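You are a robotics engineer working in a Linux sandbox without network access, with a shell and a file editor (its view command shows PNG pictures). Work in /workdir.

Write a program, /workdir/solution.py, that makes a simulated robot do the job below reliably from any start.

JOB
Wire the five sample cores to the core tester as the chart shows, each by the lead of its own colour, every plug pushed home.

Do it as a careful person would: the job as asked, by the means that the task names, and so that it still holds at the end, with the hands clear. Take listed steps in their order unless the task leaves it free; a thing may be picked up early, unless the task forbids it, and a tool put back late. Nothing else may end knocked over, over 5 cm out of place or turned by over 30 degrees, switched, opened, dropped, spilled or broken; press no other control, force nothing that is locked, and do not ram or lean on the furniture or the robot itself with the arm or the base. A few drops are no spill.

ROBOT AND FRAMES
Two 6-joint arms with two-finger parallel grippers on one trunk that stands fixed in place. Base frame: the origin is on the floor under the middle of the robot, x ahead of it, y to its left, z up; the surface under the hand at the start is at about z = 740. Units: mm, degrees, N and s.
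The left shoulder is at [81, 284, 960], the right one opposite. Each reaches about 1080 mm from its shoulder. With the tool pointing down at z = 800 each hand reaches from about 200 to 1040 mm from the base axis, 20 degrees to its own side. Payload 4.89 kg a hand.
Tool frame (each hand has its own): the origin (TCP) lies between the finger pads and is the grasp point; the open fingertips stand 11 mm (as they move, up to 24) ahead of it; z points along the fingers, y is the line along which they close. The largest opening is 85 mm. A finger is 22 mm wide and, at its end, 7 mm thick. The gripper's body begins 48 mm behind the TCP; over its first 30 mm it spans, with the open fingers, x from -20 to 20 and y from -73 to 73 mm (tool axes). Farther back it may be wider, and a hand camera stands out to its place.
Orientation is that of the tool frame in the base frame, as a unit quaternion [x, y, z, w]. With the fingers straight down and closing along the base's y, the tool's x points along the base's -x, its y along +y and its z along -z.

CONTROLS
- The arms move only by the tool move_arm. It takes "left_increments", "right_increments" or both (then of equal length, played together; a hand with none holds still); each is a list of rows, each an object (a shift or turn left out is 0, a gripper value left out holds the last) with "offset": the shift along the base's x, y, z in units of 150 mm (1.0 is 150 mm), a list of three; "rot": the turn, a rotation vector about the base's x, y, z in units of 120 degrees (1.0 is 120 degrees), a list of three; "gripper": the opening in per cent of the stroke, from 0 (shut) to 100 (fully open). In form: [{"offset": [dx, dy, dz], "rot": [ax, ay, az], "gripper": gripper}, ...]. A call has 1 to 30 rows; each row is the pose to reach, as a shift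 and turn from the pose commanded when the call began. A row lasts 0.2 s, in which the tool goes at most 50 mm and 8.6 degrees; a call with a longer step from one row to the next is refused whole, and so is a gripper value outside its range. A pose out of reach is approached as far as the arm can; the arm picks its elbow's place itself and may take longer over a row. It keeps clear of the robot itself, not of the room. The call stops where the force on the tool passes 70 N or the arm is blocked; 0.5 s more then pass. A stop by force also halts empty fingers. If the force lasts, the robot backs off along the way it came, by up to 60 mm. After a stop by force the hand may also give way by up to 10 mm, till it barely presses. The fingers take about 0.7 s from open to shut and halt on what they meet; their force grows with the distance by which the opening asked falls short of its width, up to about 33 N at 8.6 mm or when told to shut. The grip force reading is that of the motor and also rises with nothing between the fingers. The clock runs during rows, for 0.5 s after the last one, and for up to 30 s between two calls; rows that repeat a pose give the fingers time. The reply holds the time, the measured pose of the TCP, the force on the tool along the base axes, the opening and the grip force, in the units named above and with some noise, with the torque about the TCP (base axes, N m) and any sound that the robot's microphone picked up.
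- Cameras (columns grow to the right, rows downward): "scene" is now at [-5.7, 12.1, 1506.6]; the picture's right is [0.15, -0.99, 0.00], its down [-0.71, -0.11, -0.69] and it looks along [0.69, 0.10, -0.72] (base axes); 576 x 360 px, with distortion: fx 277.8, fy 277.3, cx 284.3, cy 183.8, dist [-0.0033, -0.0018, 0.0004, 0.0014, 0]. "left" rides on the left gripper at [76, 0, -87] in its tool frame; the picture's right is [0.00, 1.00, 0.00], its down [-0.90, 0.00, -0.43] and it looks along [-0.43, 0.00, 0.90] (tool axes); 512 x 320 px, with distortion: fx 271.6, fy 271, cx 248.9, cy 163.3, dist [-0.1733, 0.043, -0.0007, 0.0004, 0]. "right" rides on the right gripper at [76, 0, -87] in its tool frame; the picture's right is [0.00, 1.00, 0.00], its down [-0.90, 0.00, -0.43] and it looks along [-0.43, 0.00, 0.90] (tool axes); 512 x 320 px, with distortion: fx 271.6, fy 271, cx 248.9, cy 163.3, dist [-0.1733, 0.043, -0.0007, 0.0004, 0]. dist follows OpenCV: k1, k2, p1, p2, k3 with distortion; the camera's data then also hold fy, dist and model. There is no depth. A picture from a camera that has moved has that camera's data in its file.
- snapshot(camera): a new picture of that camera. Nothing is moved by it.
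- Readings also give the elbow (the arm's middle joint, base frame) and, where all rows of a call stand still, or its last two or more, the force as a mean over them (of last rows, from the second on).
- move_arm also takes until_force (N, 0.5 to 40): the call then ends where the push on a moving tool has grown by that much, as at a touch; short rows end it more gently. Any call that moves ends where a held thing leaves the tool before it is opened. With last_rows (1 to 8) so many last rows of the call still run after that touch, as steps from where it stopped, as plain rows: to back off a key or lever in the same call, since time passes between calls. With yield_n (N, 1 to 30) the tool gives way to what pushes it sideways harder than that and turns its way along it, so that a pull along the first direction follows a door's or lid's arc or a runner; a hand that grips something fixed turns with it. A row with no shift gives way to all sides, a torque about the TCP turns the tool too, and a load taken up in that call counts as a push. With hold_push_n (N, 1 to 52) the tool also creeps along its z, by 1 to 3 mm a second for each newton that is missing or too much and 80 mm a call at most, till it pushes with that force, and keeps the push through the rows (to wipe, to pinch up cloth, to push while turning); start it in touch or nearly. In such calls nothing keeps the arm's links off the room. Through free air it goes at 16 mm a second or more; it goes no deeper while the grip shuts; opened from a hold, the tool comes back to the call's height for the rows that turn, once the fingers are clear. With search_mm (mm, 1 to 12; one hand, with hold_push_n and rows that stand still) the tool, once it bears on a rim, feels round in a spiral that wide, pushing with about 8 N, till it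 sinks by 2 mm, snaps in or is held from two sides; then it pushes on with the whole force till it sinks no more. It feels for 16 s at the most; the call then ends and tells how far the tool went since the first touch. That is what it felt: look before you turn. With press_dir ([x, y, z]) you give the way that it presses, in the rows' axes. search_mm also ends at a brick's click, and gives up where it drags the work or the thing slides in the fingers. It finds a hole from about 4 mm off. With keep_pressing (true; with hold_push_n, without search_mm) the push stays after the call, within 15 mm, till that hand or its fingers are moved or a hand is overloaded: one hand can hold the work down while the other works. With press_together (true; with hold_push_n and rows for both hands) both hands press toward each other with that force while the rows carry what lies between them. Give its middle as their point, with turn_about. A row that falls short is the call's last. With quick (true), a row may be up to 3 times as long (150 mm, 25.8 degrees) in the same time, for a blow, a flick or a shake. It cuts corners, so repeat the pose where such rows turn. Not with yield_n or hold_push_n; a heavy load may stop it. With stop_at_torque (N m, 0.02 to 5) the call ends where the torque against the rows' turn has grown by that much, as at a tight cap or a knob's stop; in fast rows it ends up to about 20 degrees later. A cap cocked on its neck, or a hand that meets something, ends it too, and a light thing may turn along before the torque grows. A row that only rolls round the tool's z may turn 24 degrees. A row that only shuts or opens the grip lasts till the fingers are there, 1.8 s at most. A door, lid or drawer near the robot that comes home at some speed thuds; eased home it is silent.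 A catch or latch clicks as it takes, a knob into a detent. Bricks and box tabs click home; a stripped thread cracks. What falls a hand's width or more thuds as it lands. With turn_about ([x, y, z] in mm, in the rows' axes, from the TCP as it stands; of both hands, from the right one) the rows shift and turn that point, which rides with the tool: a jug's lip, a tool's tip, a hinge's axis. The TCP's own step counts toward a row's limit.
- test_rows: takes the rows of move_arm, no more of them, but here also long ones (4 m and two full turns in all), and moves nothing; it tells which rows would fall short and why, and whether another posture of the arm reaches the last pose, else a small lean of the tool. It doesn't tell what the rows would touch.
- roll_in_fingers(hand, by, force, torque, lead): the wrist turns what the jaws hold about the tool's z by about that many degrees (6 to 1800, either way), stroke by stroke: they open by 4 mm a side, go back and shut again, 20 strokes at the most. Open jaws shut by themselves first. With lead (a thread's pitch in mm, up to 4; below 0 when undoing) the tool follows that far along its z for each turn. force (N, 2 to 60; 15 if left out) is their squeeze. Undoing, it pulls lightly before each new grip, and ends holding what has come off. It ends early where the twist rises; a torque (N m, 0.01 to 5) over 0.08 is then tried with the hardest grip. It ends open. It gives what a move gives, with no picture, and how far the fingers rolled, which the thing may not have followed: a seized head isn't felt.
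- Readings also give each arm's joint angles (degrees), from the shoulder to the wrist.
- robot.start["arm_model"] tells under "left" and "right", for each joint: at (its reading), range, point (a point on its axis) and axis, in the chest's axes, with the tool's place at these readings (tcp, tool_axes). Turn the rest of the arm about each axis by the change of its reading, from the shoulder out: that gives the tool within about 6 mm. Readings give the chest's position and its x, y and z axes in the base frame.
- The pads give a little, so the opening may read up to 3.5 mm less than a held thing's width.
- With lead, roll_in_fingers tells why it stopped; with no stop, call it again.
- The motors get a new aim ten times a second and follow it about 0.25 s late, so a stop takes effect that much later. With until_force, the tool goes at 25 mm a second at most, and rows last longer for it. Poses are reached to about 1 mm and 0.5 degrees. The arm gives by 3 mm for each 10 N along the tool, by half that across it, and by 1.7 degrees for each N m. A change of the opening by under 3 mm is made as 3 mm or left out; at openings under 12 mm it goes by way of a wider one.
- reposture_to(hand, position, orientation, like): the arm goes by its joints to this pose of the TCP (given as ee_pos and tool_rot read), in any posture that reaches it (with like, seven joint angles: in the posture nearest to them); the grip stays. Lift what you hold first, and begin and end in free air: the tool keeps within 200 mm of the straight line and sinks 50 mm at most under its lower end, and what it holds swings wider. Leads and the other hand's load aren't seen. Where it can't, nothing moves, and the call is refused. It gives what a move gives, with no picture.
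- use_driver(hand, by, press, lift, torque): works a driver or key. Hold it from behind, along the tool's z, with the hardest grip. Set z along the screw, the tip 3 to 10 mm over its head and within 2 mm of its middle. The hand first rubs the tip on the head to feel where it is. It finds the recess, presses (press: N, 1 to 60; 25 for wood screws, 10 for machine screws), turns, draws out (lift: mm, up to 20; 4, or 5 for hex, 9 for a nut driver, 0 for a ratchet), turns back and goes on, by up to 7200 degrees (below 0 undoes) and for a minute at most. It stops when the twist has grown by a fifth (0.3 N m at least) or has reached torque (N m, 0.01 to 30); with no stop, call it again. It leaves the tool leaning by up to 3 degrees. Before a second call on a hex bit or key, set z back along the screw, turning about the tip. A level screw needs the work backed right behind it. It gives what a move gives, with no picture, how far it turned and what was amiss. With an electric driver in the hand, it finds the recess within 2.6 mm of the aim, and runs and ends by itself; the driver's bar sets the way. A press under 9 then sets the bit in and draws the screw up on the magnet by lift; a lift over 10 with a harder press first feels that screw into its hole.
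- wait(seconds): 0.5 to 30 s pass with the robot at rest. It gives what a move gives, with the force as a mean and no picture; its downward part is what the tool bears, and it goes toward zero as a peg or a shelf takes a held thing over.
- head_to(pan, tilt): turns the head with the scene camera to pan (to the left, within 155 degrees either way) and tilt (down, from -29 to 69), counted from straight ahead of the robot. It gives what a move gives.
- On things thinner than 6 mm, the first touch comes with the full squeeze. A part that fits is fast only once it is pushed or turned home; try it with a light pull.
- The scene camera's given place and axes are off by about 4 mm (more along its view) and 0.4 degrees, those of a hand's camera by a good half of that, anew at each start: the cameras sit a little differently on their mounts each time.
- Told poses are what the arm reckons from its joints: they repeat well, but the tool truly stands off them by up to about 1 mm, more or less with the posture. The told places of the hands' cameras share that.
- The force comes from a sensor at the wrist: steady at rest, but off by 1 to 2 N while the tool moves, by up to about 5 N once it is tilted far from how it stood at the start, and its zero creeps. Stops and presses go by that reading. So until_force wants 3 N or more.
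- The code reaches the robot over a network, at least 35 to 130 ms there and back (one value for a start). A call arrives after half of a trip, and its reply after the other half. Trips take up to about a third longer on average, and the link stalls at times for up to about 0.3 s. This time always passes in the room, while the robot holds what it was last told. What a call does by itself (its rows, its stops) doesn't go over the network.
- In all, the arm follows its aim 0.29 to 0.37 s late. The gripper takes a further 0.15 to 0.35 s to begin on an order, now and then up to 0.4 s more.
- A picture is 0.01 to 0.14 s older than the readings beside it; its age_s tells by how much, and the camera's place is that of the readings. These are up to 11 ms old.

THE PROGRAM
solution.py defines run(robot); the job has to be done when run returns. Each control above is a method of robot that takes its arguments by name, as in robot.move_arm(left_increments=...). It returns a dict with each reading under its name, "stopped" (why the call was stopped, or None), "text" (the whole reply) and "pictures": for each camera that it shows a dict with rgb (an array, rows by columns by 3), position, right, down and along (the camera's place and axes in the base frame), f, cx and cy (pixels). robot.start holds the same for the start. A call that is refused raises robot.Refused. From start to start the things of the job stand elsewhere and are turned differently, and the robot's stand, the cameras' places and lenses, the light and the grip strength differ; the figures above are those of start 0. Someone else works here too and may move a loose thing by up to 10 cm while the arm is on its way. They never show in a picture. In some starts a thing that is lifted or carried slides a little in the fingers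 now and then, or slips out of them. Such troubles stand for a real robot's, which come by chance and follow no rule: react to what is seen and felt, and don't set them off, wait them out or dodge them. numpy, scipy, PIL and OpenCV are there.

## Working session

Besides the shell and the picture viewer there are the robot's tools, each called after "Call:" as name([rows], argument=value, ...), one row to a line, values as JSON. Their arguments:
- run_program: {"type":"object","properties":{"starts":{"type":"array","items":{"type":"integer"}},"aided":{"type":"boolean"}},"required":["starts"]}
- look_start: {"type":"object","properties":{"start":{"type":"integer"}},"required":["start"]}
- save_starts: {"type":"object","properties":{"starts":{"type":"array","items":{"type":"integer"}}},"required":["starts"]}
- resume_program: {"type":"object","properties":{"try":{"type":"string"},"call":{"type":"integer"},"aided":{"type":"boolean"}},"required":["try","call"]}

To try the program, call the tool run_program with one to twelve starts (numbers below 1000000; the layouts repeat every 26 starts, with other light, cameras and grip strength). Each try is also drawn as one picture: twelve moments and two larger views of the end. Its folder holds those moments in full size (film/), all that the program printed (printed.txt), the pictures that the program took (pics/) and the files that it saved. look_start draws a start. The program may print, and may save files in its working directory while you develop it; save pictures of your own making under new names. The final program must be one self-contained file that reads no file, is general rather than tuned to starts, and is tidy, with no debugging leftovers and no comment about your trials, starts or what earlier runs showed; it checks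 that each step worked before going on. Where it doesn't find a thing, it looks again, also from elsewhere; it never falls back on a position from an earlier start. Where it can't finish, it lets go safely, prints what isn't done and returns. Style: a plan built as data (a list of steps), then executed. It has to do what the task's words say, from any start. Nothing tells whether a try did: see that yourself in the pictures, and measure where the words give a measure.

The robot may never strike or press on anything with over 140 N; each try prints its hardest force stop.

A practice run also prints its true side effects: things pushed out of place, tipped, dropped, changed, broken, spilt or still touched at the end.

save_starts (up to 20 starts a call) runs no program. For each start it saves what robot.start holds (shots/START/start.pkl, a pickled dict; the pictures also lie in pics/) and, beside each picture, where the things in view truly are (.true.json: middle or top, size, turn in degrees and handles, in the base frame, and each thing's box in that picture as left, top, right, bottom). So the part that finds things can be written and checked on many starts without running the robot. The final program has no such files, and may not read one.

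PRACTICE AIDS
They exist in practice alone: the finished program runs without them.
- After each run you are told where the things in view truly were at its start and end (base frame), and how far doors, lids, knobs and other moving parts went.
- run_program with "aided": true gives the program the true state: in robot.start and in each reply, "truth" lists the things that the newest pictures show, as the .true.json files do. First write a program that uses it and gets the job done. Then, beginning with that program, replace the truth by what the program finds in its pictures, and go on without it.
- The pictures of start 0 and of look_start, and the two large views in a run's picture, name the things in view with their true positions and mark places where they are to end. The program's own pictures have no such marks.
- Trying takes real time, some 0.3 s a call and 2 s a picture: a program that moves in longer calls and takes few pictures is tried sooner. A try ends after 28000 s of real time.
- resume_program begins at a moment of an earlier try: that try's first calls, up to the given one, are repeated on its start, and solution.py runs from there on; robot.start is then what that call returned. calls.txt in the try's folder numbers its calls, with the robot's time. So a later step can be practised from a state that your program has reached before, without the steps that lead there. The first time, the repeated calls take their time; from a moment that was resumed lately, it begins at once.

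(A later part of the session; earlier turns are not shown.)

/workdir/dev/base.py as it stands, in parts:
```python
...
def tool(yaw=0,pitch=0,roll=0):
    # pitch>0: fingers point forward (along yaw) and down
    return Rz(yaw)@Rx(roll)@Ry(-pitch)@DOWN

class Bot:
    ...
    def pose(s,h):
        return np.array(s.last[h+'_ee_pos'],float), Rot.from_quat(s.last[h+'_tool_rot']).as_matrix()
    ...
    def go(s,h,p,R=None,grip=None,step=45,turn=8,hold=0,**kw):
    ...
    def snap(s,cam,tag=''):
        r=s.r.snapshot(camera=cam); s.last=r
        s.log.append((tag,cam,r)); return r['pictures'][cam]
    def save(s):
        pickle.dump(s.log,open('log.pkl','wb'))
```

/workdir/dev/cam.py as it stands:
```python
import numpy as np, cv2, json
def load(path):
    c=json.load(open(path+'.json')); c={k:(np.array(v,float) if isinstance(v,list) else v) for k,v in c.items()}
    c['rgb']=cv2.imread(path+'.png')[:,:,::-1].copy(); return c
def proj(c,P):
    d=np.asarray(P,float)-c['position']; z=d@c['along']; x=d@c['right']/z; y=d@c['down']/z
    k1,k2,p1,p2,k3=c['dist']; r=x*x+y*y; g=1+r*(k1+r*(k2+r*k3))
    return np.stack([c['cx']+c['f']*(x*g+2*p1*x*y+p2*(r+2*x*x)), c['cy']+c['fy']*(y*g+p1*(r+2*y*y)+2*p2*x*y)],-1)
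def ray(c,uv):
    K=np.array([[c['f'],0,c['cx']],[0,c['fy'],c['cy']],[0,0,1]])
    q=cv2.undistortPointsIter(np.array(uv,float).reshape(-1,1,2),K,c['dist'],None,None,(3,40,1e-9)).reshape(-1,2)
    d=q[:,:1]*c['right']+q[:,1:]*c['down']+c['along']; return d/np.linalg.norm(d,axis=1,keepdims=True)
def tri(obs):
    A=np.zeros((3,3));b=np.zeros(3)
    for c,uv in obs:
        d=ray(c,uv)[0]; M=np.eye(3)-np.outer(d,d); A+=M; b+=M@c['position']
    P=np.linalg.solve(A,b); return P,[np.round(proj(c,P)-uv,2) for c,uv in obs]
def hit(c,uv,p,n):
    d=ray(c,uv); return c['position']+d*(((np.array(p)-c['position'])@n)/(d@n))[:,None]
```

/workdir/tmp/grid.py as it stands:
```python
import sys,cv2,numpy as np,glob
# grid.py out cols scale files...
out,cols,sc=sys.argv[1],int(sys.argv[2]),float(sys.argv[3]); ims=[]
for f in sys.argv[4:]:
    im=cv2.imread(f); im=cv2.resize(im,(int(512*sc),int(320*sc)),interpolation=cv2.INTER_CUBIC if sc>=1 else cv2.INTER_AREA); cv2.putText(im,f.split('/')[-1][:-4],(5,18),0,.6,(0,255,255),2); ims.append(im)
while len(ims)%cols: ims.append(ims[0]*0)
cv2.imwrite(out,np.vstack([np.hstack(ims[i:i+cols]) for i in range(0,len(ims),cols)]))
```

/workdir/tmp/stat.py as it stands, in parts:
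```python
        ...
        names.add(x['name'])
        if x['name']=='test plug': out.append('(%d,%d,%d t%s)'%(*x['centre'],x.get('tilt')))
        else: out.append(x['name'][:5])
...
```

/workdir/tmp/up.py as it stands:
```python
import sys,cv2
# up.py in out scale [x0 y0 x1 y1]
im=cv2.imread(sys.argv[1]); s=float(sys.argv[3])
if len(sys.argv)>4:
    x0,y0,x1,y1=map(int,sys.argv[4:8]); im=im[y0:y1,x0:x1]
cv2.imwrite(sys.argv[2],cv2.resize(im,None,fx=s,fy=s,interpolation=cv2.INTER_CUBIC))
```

```bash
cd /workdir && cat > solution.py <<'E'
import sys; sys.path.insert(0,'/workdir/dev')
from base import *
def plugs(r):
    return [(t['centre'],t.get('tilt'),t.get('yaw')) for t in r.get('truth',[]) if t['name']=='test plug']
def run(robot):
    b=Bot(robot)
    def rep(tag,h='left'):
        r=b.last; print(tag,r['time_s'],r[h+'_ee_pos'],'F',r[h+'_ft_force'],'M',r[h+'_moment'],'w',r[h+'_width'],r[h+'_gripper_force'],r['stopped'],[l for l in r['text'].split('\n') if 'sound' in l or 'hear' in l or 'mic' in l])
    for g,th in ((13,0),(28,0),(13,20),(28,20)):
        b.go('left',[660,480,780],tool(90,th),grip=g,hold=4)
        b.go('left',[660,480,750],until_force=3,step=2); rep(f'touch {g} {th}')
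        b.last=robot.wait(seconds=0.5); rep('  rest')
        b.go('left',[660,480,790])
    b.go('left',[700,250,950],tool(0,0),grip=28,hold=3)
    b.go('right',[700,-30,1040],tool(90,60),grip=85); b.snap('right','side')
    b.go('left',[700,250,950],tool(90,0)); b.snap('right','back')
    b.go('right',[700,-250,950],tool(0,0))
    # grasp
    R=tool(90,20); a=np.array([0,1,0.])
    c=np.array([687,392,746.5])
    corner=c-a*15; corner[2]=741
    p=corner-R@np.array([11,0,23.5])
    b.go('left',p+[0,0,50],R,grip=28); b.snap('left','pre')
    b.go('left',p,step=15,hold=1); rep('down'); b.snap('left','down')
    b.go('left',p,grip=0); rep('grip'); b.snap('left','grip'); print(plugs(b.last))
    b.go('left',p+[0,0,60],step=20); rep('lift'); b.snap('left','lift'); print(plugs(b.last))
    inhand=R.T@(c-p); print('inhand',inhand)
    S=np.array([872.8,194.3,784]); R2=tool(0,20); n=np.array([1.,0,0])
    def at(d,dy=0,dz=0): return S-n*(26+d)+[0,dy,dz]-R2@inhand
    b.go('left',at(60,0,40),R2,step=25); b.snap('left','far'); print(plugs(b.last)); b.snap('scene')
    b.go('left',at(10),step=15); b.snap('left','near'); print(plugs(b.last))
    b.go('right',[800,20,830],tool(75,30)); b.snap('right','obs')
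    b.go('left',at(1),step=5); b.snap('left','near'); b.snap('right','obs')
    for d in range(0,-24,-2):
        b.go('left',at(d),hold=1,until_force=25); rep(f'ins {d}')
        if d in(-8,-16): b.snap('left'); b.snap('right'); print(plugs(b.last))
        if b.last['stopped']: break
    print(b.last['text'])
    b.snap('left'); b.snap('right'); print(plugs(b.last))
    b.go('left',b.cmd['left'][0],grip=28); rep('open')
    b.go('left',b.cmd['left'][0]+[-15,0,50]); b.snap('left'); b.snap('right'); print(plugs(b.last)); b.snap('scene')
    b.save()
E
```

```text
(no output)
```

Call:
run_program(starts=[0], aided=true)

```text
start 0: the program ran to its end; ended at 74 s after 63 calls; force stops 0; side effects: none; picture: runs/005_start0/film.png
truly, at the start (base frame, mm): grey test lead middle [625.0, -19.0, 742.0]; test plug middle [622.0, 239.0, 746.0], turned 123.0 degrees; test plug middle [629.0, -276.0, 746.0], turned 4.0 degrees; green test lead middle [690.0, 134.0, 743.0]; test plug middle [687.0, 392.0, 746.0], turned 1.0 degrees; test plug middle [692.0, -124.0, 746.0], turned 180.0 degrees; brown test lead middle [788.0, 139.0, 743.0]; test plug middle [857.0, 385.0, 746.0], turned -12.0 degrees; test plug middle [725.0, -108.0, 746.0], turned 176.0 degrees; blue test lead middle [755.0, 110.0, 743.0]; test plug middle [741.0, 367.0, 746.0], turned -177.0 degrees; test plug middle [785.0, -144.0, 746.0], turned 7.0 degrees; black test lead middle [789.0, -12.0, 744.0]; test plug middle [778.0, 225.0, 747.0], turned 11.0 degrees; test plug middle [736.0, -257.0, 746.0], turned 176.0 degrees
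truly, at the end (base frame, mm): grey test lead middle [624.0, -19.0, 742.0]; test plug middle [622.0, 240.0, 747.0], turned 9.0 degrees; test plug middle [629.0, -277.0, 747.0], turned 10.0 degrees; green test lead middle [696.0, 62.0, 752.0]; test plug middle [863.0, 195.0, 785.0], turned -87.0 degrees; test plug middle [696.0, -165.0, 747.0], turned -164.0 degrees; brown test lead middle [788.0, 139.0, 743.0]; test plug middle [857.0, 385.0, 746.0], turned -12.0 degrees; test plug middle [725.0, -108.0, 746.0], turned 176.0 degrees; blue test lead middle [755.0, 110.0, 743.0]; test plug middle [741.0, 367.0, 746.0], turned -177.0 degrees; test plug middle [785.0, -144.0, 746.0], turned 7.0 degrees; black test lead middle [789.0, -12.0, 744.0]; test plug middle [778.0, 225.0, 747.0], turned 11.0 degrees; test plug middle [736.0, -257.0, 746.0], turned 176.0 degrees; test chart middle [1117.0, 112.0, 873.0], turned -93.0 degrees
.03, 0.09] w 12.9 32.5 None []
ins -14 66.4 [845.3, 195.4, 804.9] F [-12.4, 2.6, 3.3] M [-0.01, 0.05, 0.08] w 12.9 32.8 None []
ins -16 67.5 [846.0, 195.4, 804.9] F [-14.8, 2.8, 3.6] M [-0.02, 0.09, 0.09] w 12.9 33.4 None []
[([622.0, 240.0, 747.0], 90, 9.0), ([629.0, -277.0, 747.0], 90, 10.0), ([859.0, 195.0, 785.0], 90, -87.0), ([696.0, -165.0, 747.0], 90, -165.0), ([857.0, 385.0, 746.0], 90, -12.0), ([725.0, -108.0, 746.0], 90, 176.0), ([741.0, 367.0, 746.0], 90, -177.0), ([785.0, -144.0, 746.0], 90, 7.0), ([778.0, 225.0, 747.0], 88, 11.0), ([736.0, -257.0, 746.0], 90, 176.0)]
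ins -18 68.8 [850.1, 195.2, 804.5] F [-8.4, 3.6, 2.1] M [-0.02, 0.01, 0.1] w 12.9 32.7 None ['heard: snap']
ins -20 69.9 [850.3, 195.3, 804.7] F [-13.7, 2.5, 1.9] M [-0.01, 0.11, 0.06] w 12.9 32.4 None []
ins -22 71.0 [850.4, 195.2, 804.7] F [-22.0, 5.2, 4.0] M [-0.01, 0.22, 0.09] w 12.9 32.2 None []
time_s: 71.0
left_ee_pos: [850.4, 195.2, 804.7]
left_tool_rot: [-0.001, 0.986, 0.002, 0.165]
left_ft_force: [-22.0, 5.2, 4.0]
left_moment: [-0.01, 0.22, 0.09]
left_width: 12.9
left_gripper_force: 32.2
left_joint angles: [7.3, 49.9, 0.0, 76.6, 145.2, 92.7, 7.0]
left_elbow: [381.9, 372.3, 1234.1]
right_ee_pos: [799.0, 19.8, 830.6]
right_tool_rot: [-0.586, 0.768, 0.157, 0.205]
right_ft_force: [0.2, 1.1, 1.4]
right_moment: [-0.23, 0.04, -0.01]
right_width: 85.1
right_gripper_force: 0.0
right_joint angles: [14.6, 52.5, 0.0, 69.2, 137.6, 64.4, -56.4]
right_elbow: [383.9, -327.8, 1219.1]
left joints allow a turn about the tool's z of: [180.0, -160.0]
chest position: [-0.4, 0.0, 959.9]
chest axes: [[1.0, 0.0, 0.0006], [0.0, 1.0, -0.0001], [-0.0006, 0.0001, 1.0]]
head pan, tilt: [8.5, 46.1]
[([622.0, 240.0, 747.0], 90, 9.0), ([629.0, -277.0, 747.0], 90, 10.0), ([863.0, 195.0, 785.0], 91, -86.0), ([696.0, -165.0, 747.0], 90, -164.0), ([857.0, 385.0, 746.0], 90, -12.0), ([725.0, -108.0, 746.0], 90, 176.0), ([741.0, 367.0, 746.0], 90, -177.0), ([785.0, -144.0, 746.0], 90, 7.0), ([778.0, 225.0, 747.0], 88, 11.0), ([736.0, -257.0, 746.0], 90, 176.0)]
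open 72.9 [850.5, 195.2, 804.2] F [-0.6, 0.2, -0.3] M [-0.06, -0.09, 0.02] w 27.7 0.1 None []
[([622.0, 240.0, 747.0], 90, 9.0), ([629.0, -277.0, 747.0], 90, 10.0), ([863.0, 195.0, 785.0], 90, -87.0), ([696.0, -165.0, 747.0], 90, -164.0), ([857.0, 385.0, 746.0], 90, -12.0), ([725.0, -108.0, 746.0], 90, 176.0), ([741.0, 367.0, 746.0], 90, -177.0), ([785.0, -144.0, 746.0], 90, 7.0), ([778.0, 225.0, 747.0], 88, 11.0), ([736.0, -257.0, 746.0], 90, 176.0)]
```

```bash
cd /workdir && cut -c1-170 runs/005_start0/printed.txt | grep -v "^left_\|^right_" | head -40; python3 tmp/grid.py tmp/a.png 3 1.1 $(ls runs/005_start0/pics/*.png | sed -n 4,30p | grep -v scene | head -18)
```

```text
STOP stopped in row 11 (left hand): the force on the tool changed by as much as was asked; the commanded pose now lies on the row's line, as far along as the tool got
touch 13 0 6.6 [660.6, 480.3, 763.9] F [0.3, -0.2, 1.3] M [0.0, 0.05, 0.0] w 13.2 0.4 stopped in row 11 (left hand): the force on the tool changed by as much as was asked
  rest 7.6 [660.6, 480.3, 764.0] F [0.3, -0.2, 0.4] M [0.02, 0.06, 0.01] w 13.2 0.0 None []
STOP stopped in row 11 (left hand): the force on the tool changed by as much as was asked; the commanded pose now lies on the row's line, as far along as the tool got
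touch 28 0 13.0 [659.6, 479.7, 763.0] F [0.4, -0.3, 1.2] M [0.01, 0.08, 0.0] w 28.4 0.1 stopped in row 11 (left hand): the force on the tool changed by as much as was ask
  rest 14.1 [659.6, 479.8, 763.1] F [0.6, 0.1, 0.6] M [-0.01, 0.08, -0.01] w 28.4 0.1 None []
STOP stopped in row 10 (left hand): the force on the tool changed by as much as was asked; the commanded pose now lies on the row's line, as far along as the tool got
touch 13 20 19.6 [659.7, 479.5, 766.1] F [0.0, 0.2, 0.8] M [-0.03, -0.01, 0.0] w 13.2 0.0 stopped in row 10 (left hand): the force on the tool changed by as much as was a
  rest 20.7 [659.7, 479.5, 766.1] F [-0.2, -0.2, 0.4] M [0.0, -0.02, 0.01] w 13.2 0.1 None []
STOP stopped in row 10 (left hand): the force on the tool changed by as much as was asked; the commanded pose now lies on the row's line, as far along as the tool got
touch 28 20 25.9 [660.1, 480.2, 765.5] F [0.0, -0.1, 0.7] M [0.0, 0.0, 0.02] w 28.1 0.1 stopped in row 10 (left hand): the force on the tool changed by as much as was ask
  rest 26.9 [660.1, 480.2, 765.5] F [0.0, -0.2, 0.3] M [0.0, 0.01, 0.01] w 28.1 0.1 None []
down 45.4 [687.0, 379.6, 766.8] F [0.0, -0.2, 0.4] M [0.01, -0.02, 0.0] w 28.1 0.0 None []
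grip 46.8 [687.0, 379.6, 766.7] F [0.1, -0.1, 0.5] M [-0.02, 0.01, 0.01] w 12.9 33.2 None []
[([622.0, 239.0, 746.0], 90, 123.0), ([629.0, -276.0, 746.0], 90, 4.0), ([688.0, 392.0, 747.0], 91, 3.0), ([692.0, -124.0, 746.0], 90, 180.0), ([857.0, 385.0, 746.0], 90,
lift 48.1 [687.0, 379.6, 826.5] F [-0.5, -0.1, -0.7] M [0.03, -0.08, -0.03] w 12.9 32.8 None []
[([622.0, 239.0, 746.0], 90, 123.0), ([629.0, -276.0, 746.0], 90, 4.0), ([688.0, 392.0, 807.0], 91, 3.0), ([691.0, -117.0, 747.0], 90, 179.0), ([857.0, 385.0, 746.0], 90,
inhand [-4.97650010e+00  2.82015623e-15  2.34619927e+01]
[([622.0, 239.0, 747.0], 90, 9.0), ([629.0, -277.0, 747.0], 90, 10.0), ([787.0, 194.0, 824.0], 91, -86.0), ([692.0, -165.0, 747.0], 90, -173.0), ([857.0, 385.0, 746.0], 9
[([622.0, 240.0, 747.0], 90, 9.0), ([629.0, -277.0, 747.0], 90, 10.0), ([837.0, 194.0, 784.0], 91, -86.0), ([696.0, -165.0, 747.0], 90, -169.0), ([857.0, 385.0, 746.0], 9
ins 0 58.4 [833.8, 194.8, 804.0] F [-0.3, 0.8, -0.1] M [-0.12, -0.03, -0.01] w 12.9 32.8 None []
ins -2 59.5 [836.0, 194.9, 803.9] F [-0.2, 0.2, -0.3] M [-0.05, -0.03, 0.02] w 12.9 32.6 None []
ins -4 60.6 [837.3, 194.6, 804.4] F [-4.0, 1.7, 0.9] M [-0.06, -0.09, 0.05] w 12.9 32.8 None []
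ins -6 61.8 [839.5, 195.0, 804.6] F [-4.5, 3.3, 1.1] M [0.01, -0.05, 0.12] w 12.9 32.7 None []
ins -8 62.9 [840.5, 195.0, 804.7] F [-6.3, 2.8, 1.1] M [-0.03, -0.04, 0.08] w 12.9 32.7 None []
[([622.0, 240.0, 747.0], 90, 9.0), ([629.0, -277.0, 747.0], 90, 10.0), ([853.0, 195.0, 785.0], 91, -86.0), ([696.0, -165.0, 747.0], 90, -165.0), ([857.0, 385.0, 746.0], 9
ins -10 64.1 [843.1, 195.3, 804.7] F [-3.9, 2.5, 1.4] M [-0.05, -0.04, 0.06] w 12.9 32.8 None []
ins -12 65.3 [844.4, 195.2, 804.8] F [-8.0, 2.2, 1.7] M [0.0, 0.03, 0.09] w 12.9 32.5 None []
ins -14 66.4 [845.3, 195.4, 804.9] F [-12.4, 2.6, 3.3] M [-0.01, 0.05, 0.08] w 12.9 32.8 None []
ins -16 67.5 [846.0, 195.4, 804.9] F [-14.8, 2.8, 3.6] M [-0.02, 0.09, 0.09] w 12.9 33.4 None []
[([622.0, 240.0, 747.0], 90, 9.0), ([629.0, -277.0, 747.0], 90, 10.0), ([859.0, 195.0, 785.0], 90, -87.0), ([696.0, -165.0, 747.0], 90, -165.0), ([857.0, 385.0, 746.0], 9
ins -18 68.8 [850.1, 195.2, 804.5] F [-8.4, 3.6, 2.1] M [-0.02, 0.01, 0.1] w 12.9 32.7 None ['heard: snap']
ins -20 69.9 [850.3, 195.3, 804.7] F [-13.7, 2.5, 1.9] M [-0.01, 0.11, 0.06] w 12.9 32.4 None []
ins -22 71.0 [850.4, 195.2, 804.7] F [-22.0, 5.2, 4.0] M [-0.01, 0.22, 0.09] w 12.9 32.2 None []
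time_s: 71.0
left joints allow a turn about the tool's z of: [180.0, -160.0]
chest position: [-0.4, 0.0, 959.9]
chest axes: [[1.0, 0.0, 0.0006], [0.0, 1.0, -0.0001], [-0.0006, 0.0001, 1.0]]
head pan, tilt: [8.5, 46.1]
[([622.0, 240.0, 747.0], 90, 9.0), ([629.0, -277.0, 747.0], 90, 10.0), ([863.0, 195.0, 785.0], 91, -86.0), ([696.0, -165.0, 747.0], 90, -164.0), ([857.0, 385.0, 746.0], 9
```

View /workdir/tmp/a.png

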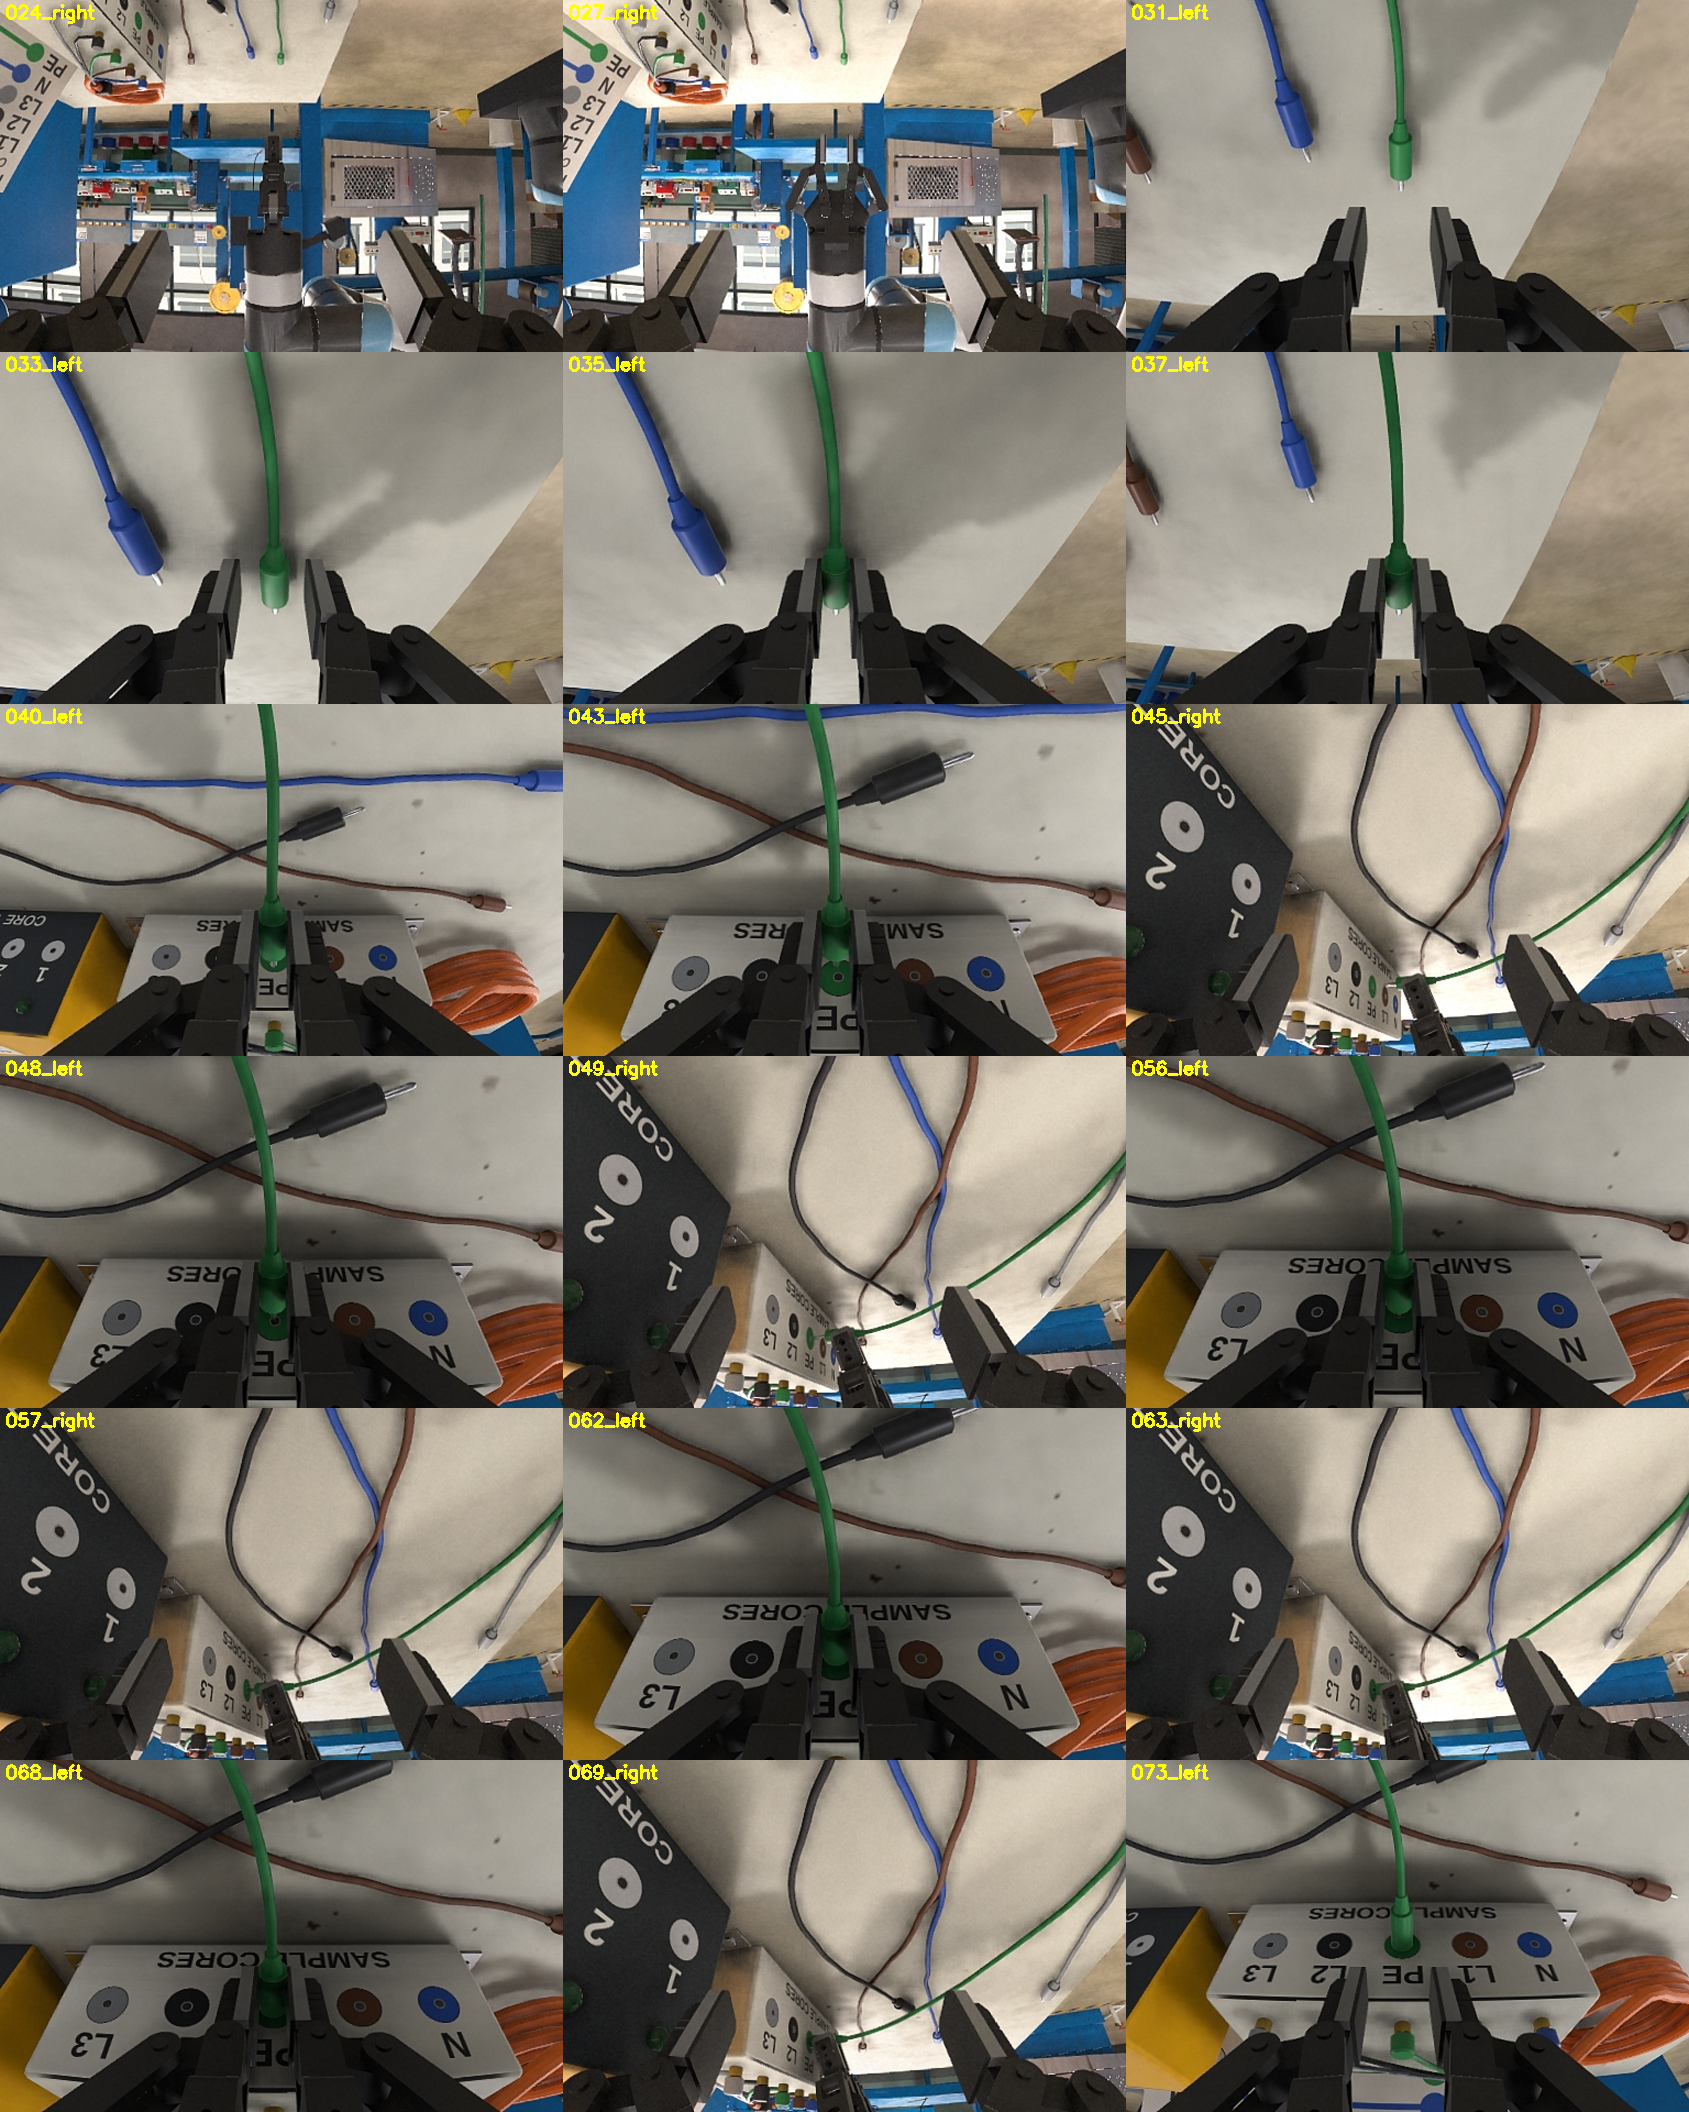

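View /workdir/runs/005_start0/film.png

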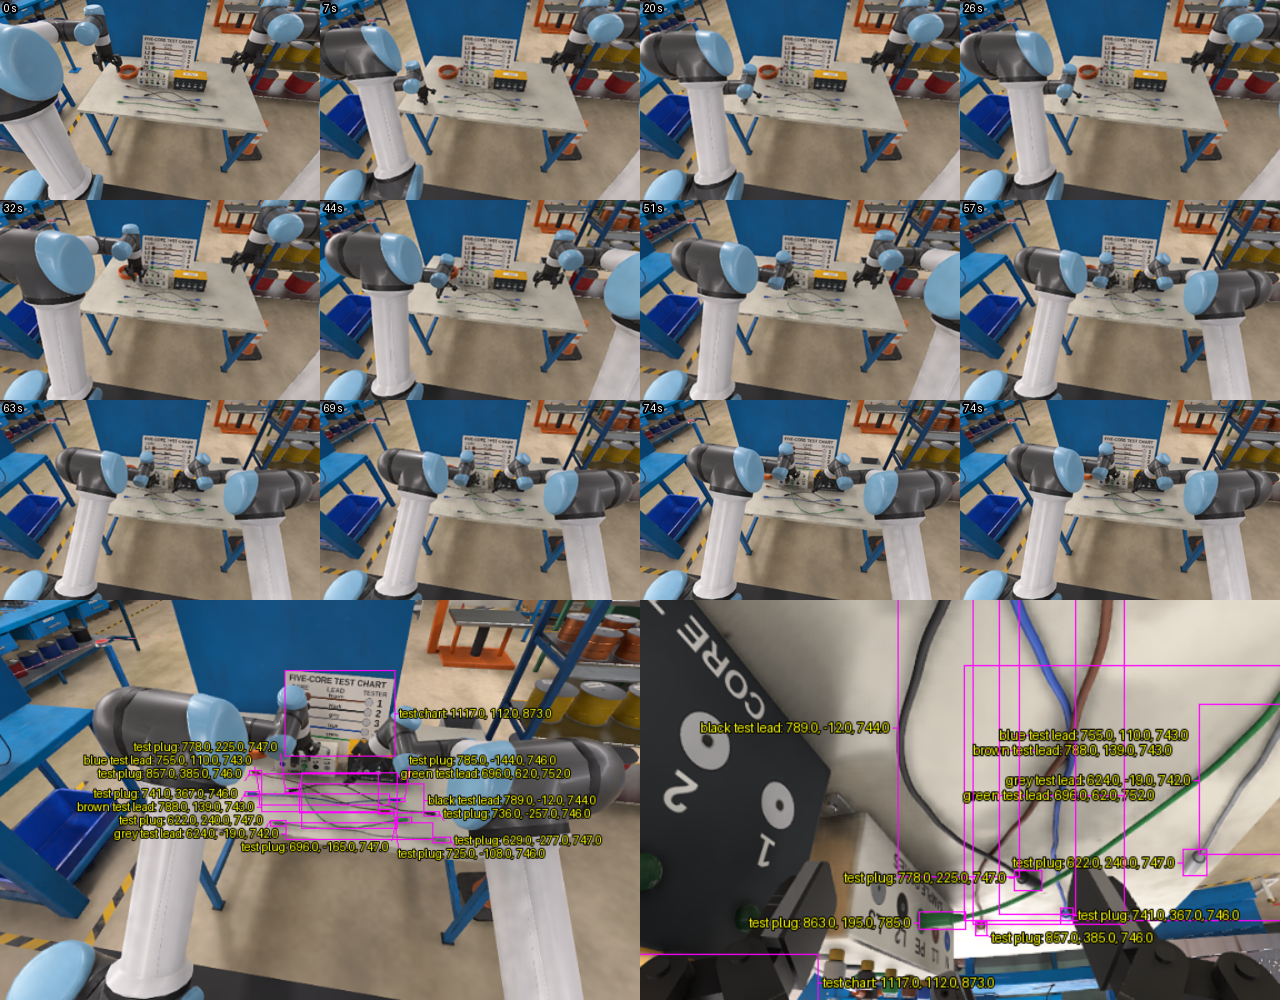

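```bash
cd /workdir && cat > tmp/t.py <<'E'
import sys; sys.path.insert(0,'dev')
from cam import *
D='runs/005_start0/pics/'
outs=[]
for n in ('024_right','027_right'):
    c=load(D+n)
    xs=np.arange(-120,120,1/3); zs=np.arange(220,-40,-1/3)
    X,Z=np.meshgrid(xs,zs); P=np.stack([700+X,250+0*X,950+Z],-1)
    uv=proj(c,P).astype(np.float32); im=cv2.remap(c['rgb'][:,:,::-1],uv[...,0],uv[...,1],cv2.INTER_CUBIC)
    im=(255*(im/255.)**0.5).astype(np.uint8)
    for x in range(-120,121,20): cv2.line(im,((x+120)*3,0),((x+120)*3,im.shape[0]),(0,255,255) if x else (0,0,255),1); cv2.putText(im,str(x),((x+120)*3+2,12),0,.4,(0,255,0),1)
    for z in range(-40,220,20): cv2.line(im,(0,(220-z)*3),(im.shape[1],(220-z)*3),(0,255,255) if z else (0,0,255),1); cv2.putText(im,str(z),(2,(220-z)*3-2),0,.4,(0,255,0),1)
    outs.append(im); print(c['position'])
cv2.imwrite('tmp/a.png',np.hstack(outs))
E
python3 tmp/t.py; python3 tmp/up.py runs/005_start0/pics/037_left.png tmp/b1.png 7 200 160 300 280;python3 tmp/up.py runs/005_start0/pics/043_left.png tmp/b2.png 7 200 160 300 280; python3 -c "
import cv2,numpy as np
cv2.imwrite('tmp/b.png',np.hstack([cv2.imread('tmp/b1.png'),cv2.imread('tmp/b2.png')]))"
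```

```text
[ 700.3 -142.5 1018.2]
[ 700.2 -142.9 1018.1]
```

View /workdir/tmp/a.png

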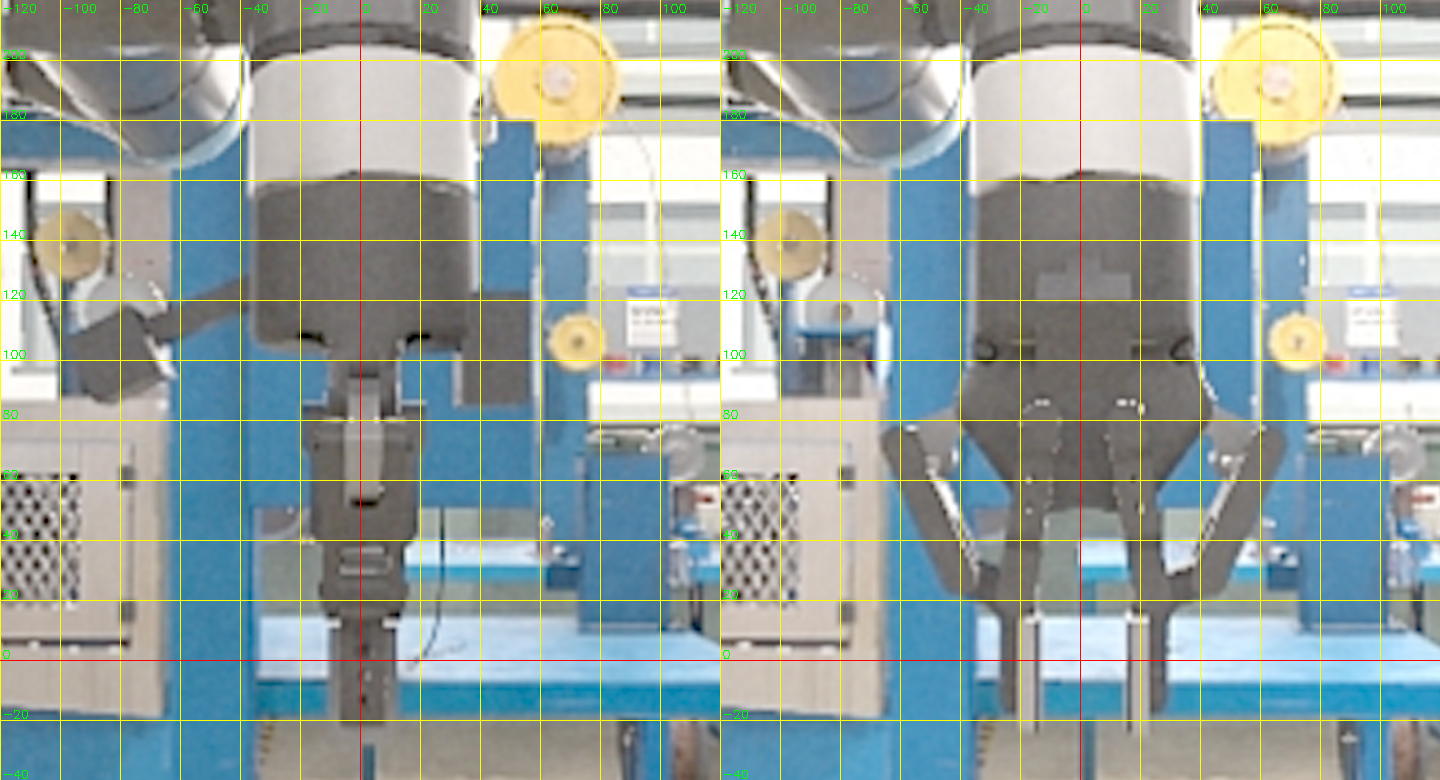

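View /workdir/tmp/b.png

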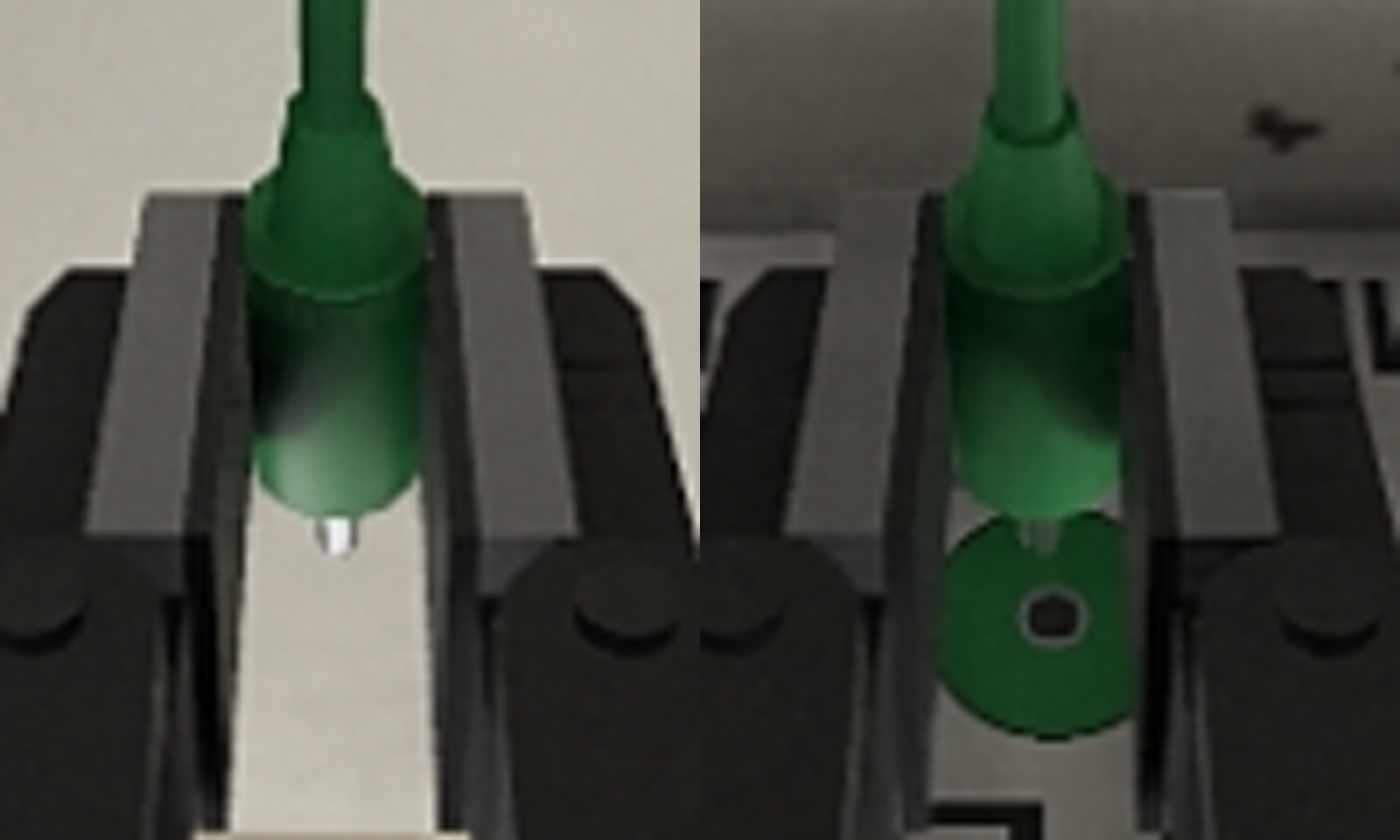

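```bash
cd /workdir && cat >> dev/base.py <<'E'

def both(b,targets,grip=None,step=45,turn=8,hold=0):
    n=1
    for h,(p,R) in targets.items():
        n=max(n,len(b.rows(h,[(np.array(p,float),R)],step=step,turn=turn)))
    rows={h:b.rows(h,[(np.array(p,float),R)],n=n) for h,(p,R) in targets.items()}
    for h in rows: rows[h]+=[rows[h][-1]]*hold
    for i in range(0,n+hold,30):
        kw={}
        for h in rows:
            p0,R0=b.cmd[h]; part=rows[h][i:i+30]
            inc=[dict(offset=((q-p0)/150).tolist(),rot=(np.degrees(Rot.from_matrix(Q@R0.T).as_rotvec())/120).tolist()) for q,Q in part]
            if grip is not None:
                for r in inc: r['gripper']=grip/0.85
            kw[h+'_increments']=inc; b.cmd[h]=part[-1]
        b.last=b.r.move_arm(**kw)
        if b.last['stopped']:
            print('STOP',b.last['stopped'])
            for h in rows: b.cmd[h]=b.pose(h)
            break
E
cat > solution.py <<'E'
import sys; sys.path.insert(0,'/workdir/dev')
from base import *
def run(robot):
    b=Bot(robot)
    for tag,x,y,z,th in (('over',730,260,1040,-8),('near',690,260,930,-8),('far',800,260,930,-8),('box',740,150,890,25)):
        both(b,{'left':([x,40+y,z],tool(0,th)),'right':([x,40-y,z],tool(0,th))})
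        b.snap('left',tag); b.snap('right',tag)
    both(b,{'left':([740,190,890],tool(0,25)),'right':([740,-110,890],tool(0,25))},grip=26,hold=3)
    b.snap('left','shut'); b.snap('right','shut')
    b.save()
E
```

```text
(no output)
```

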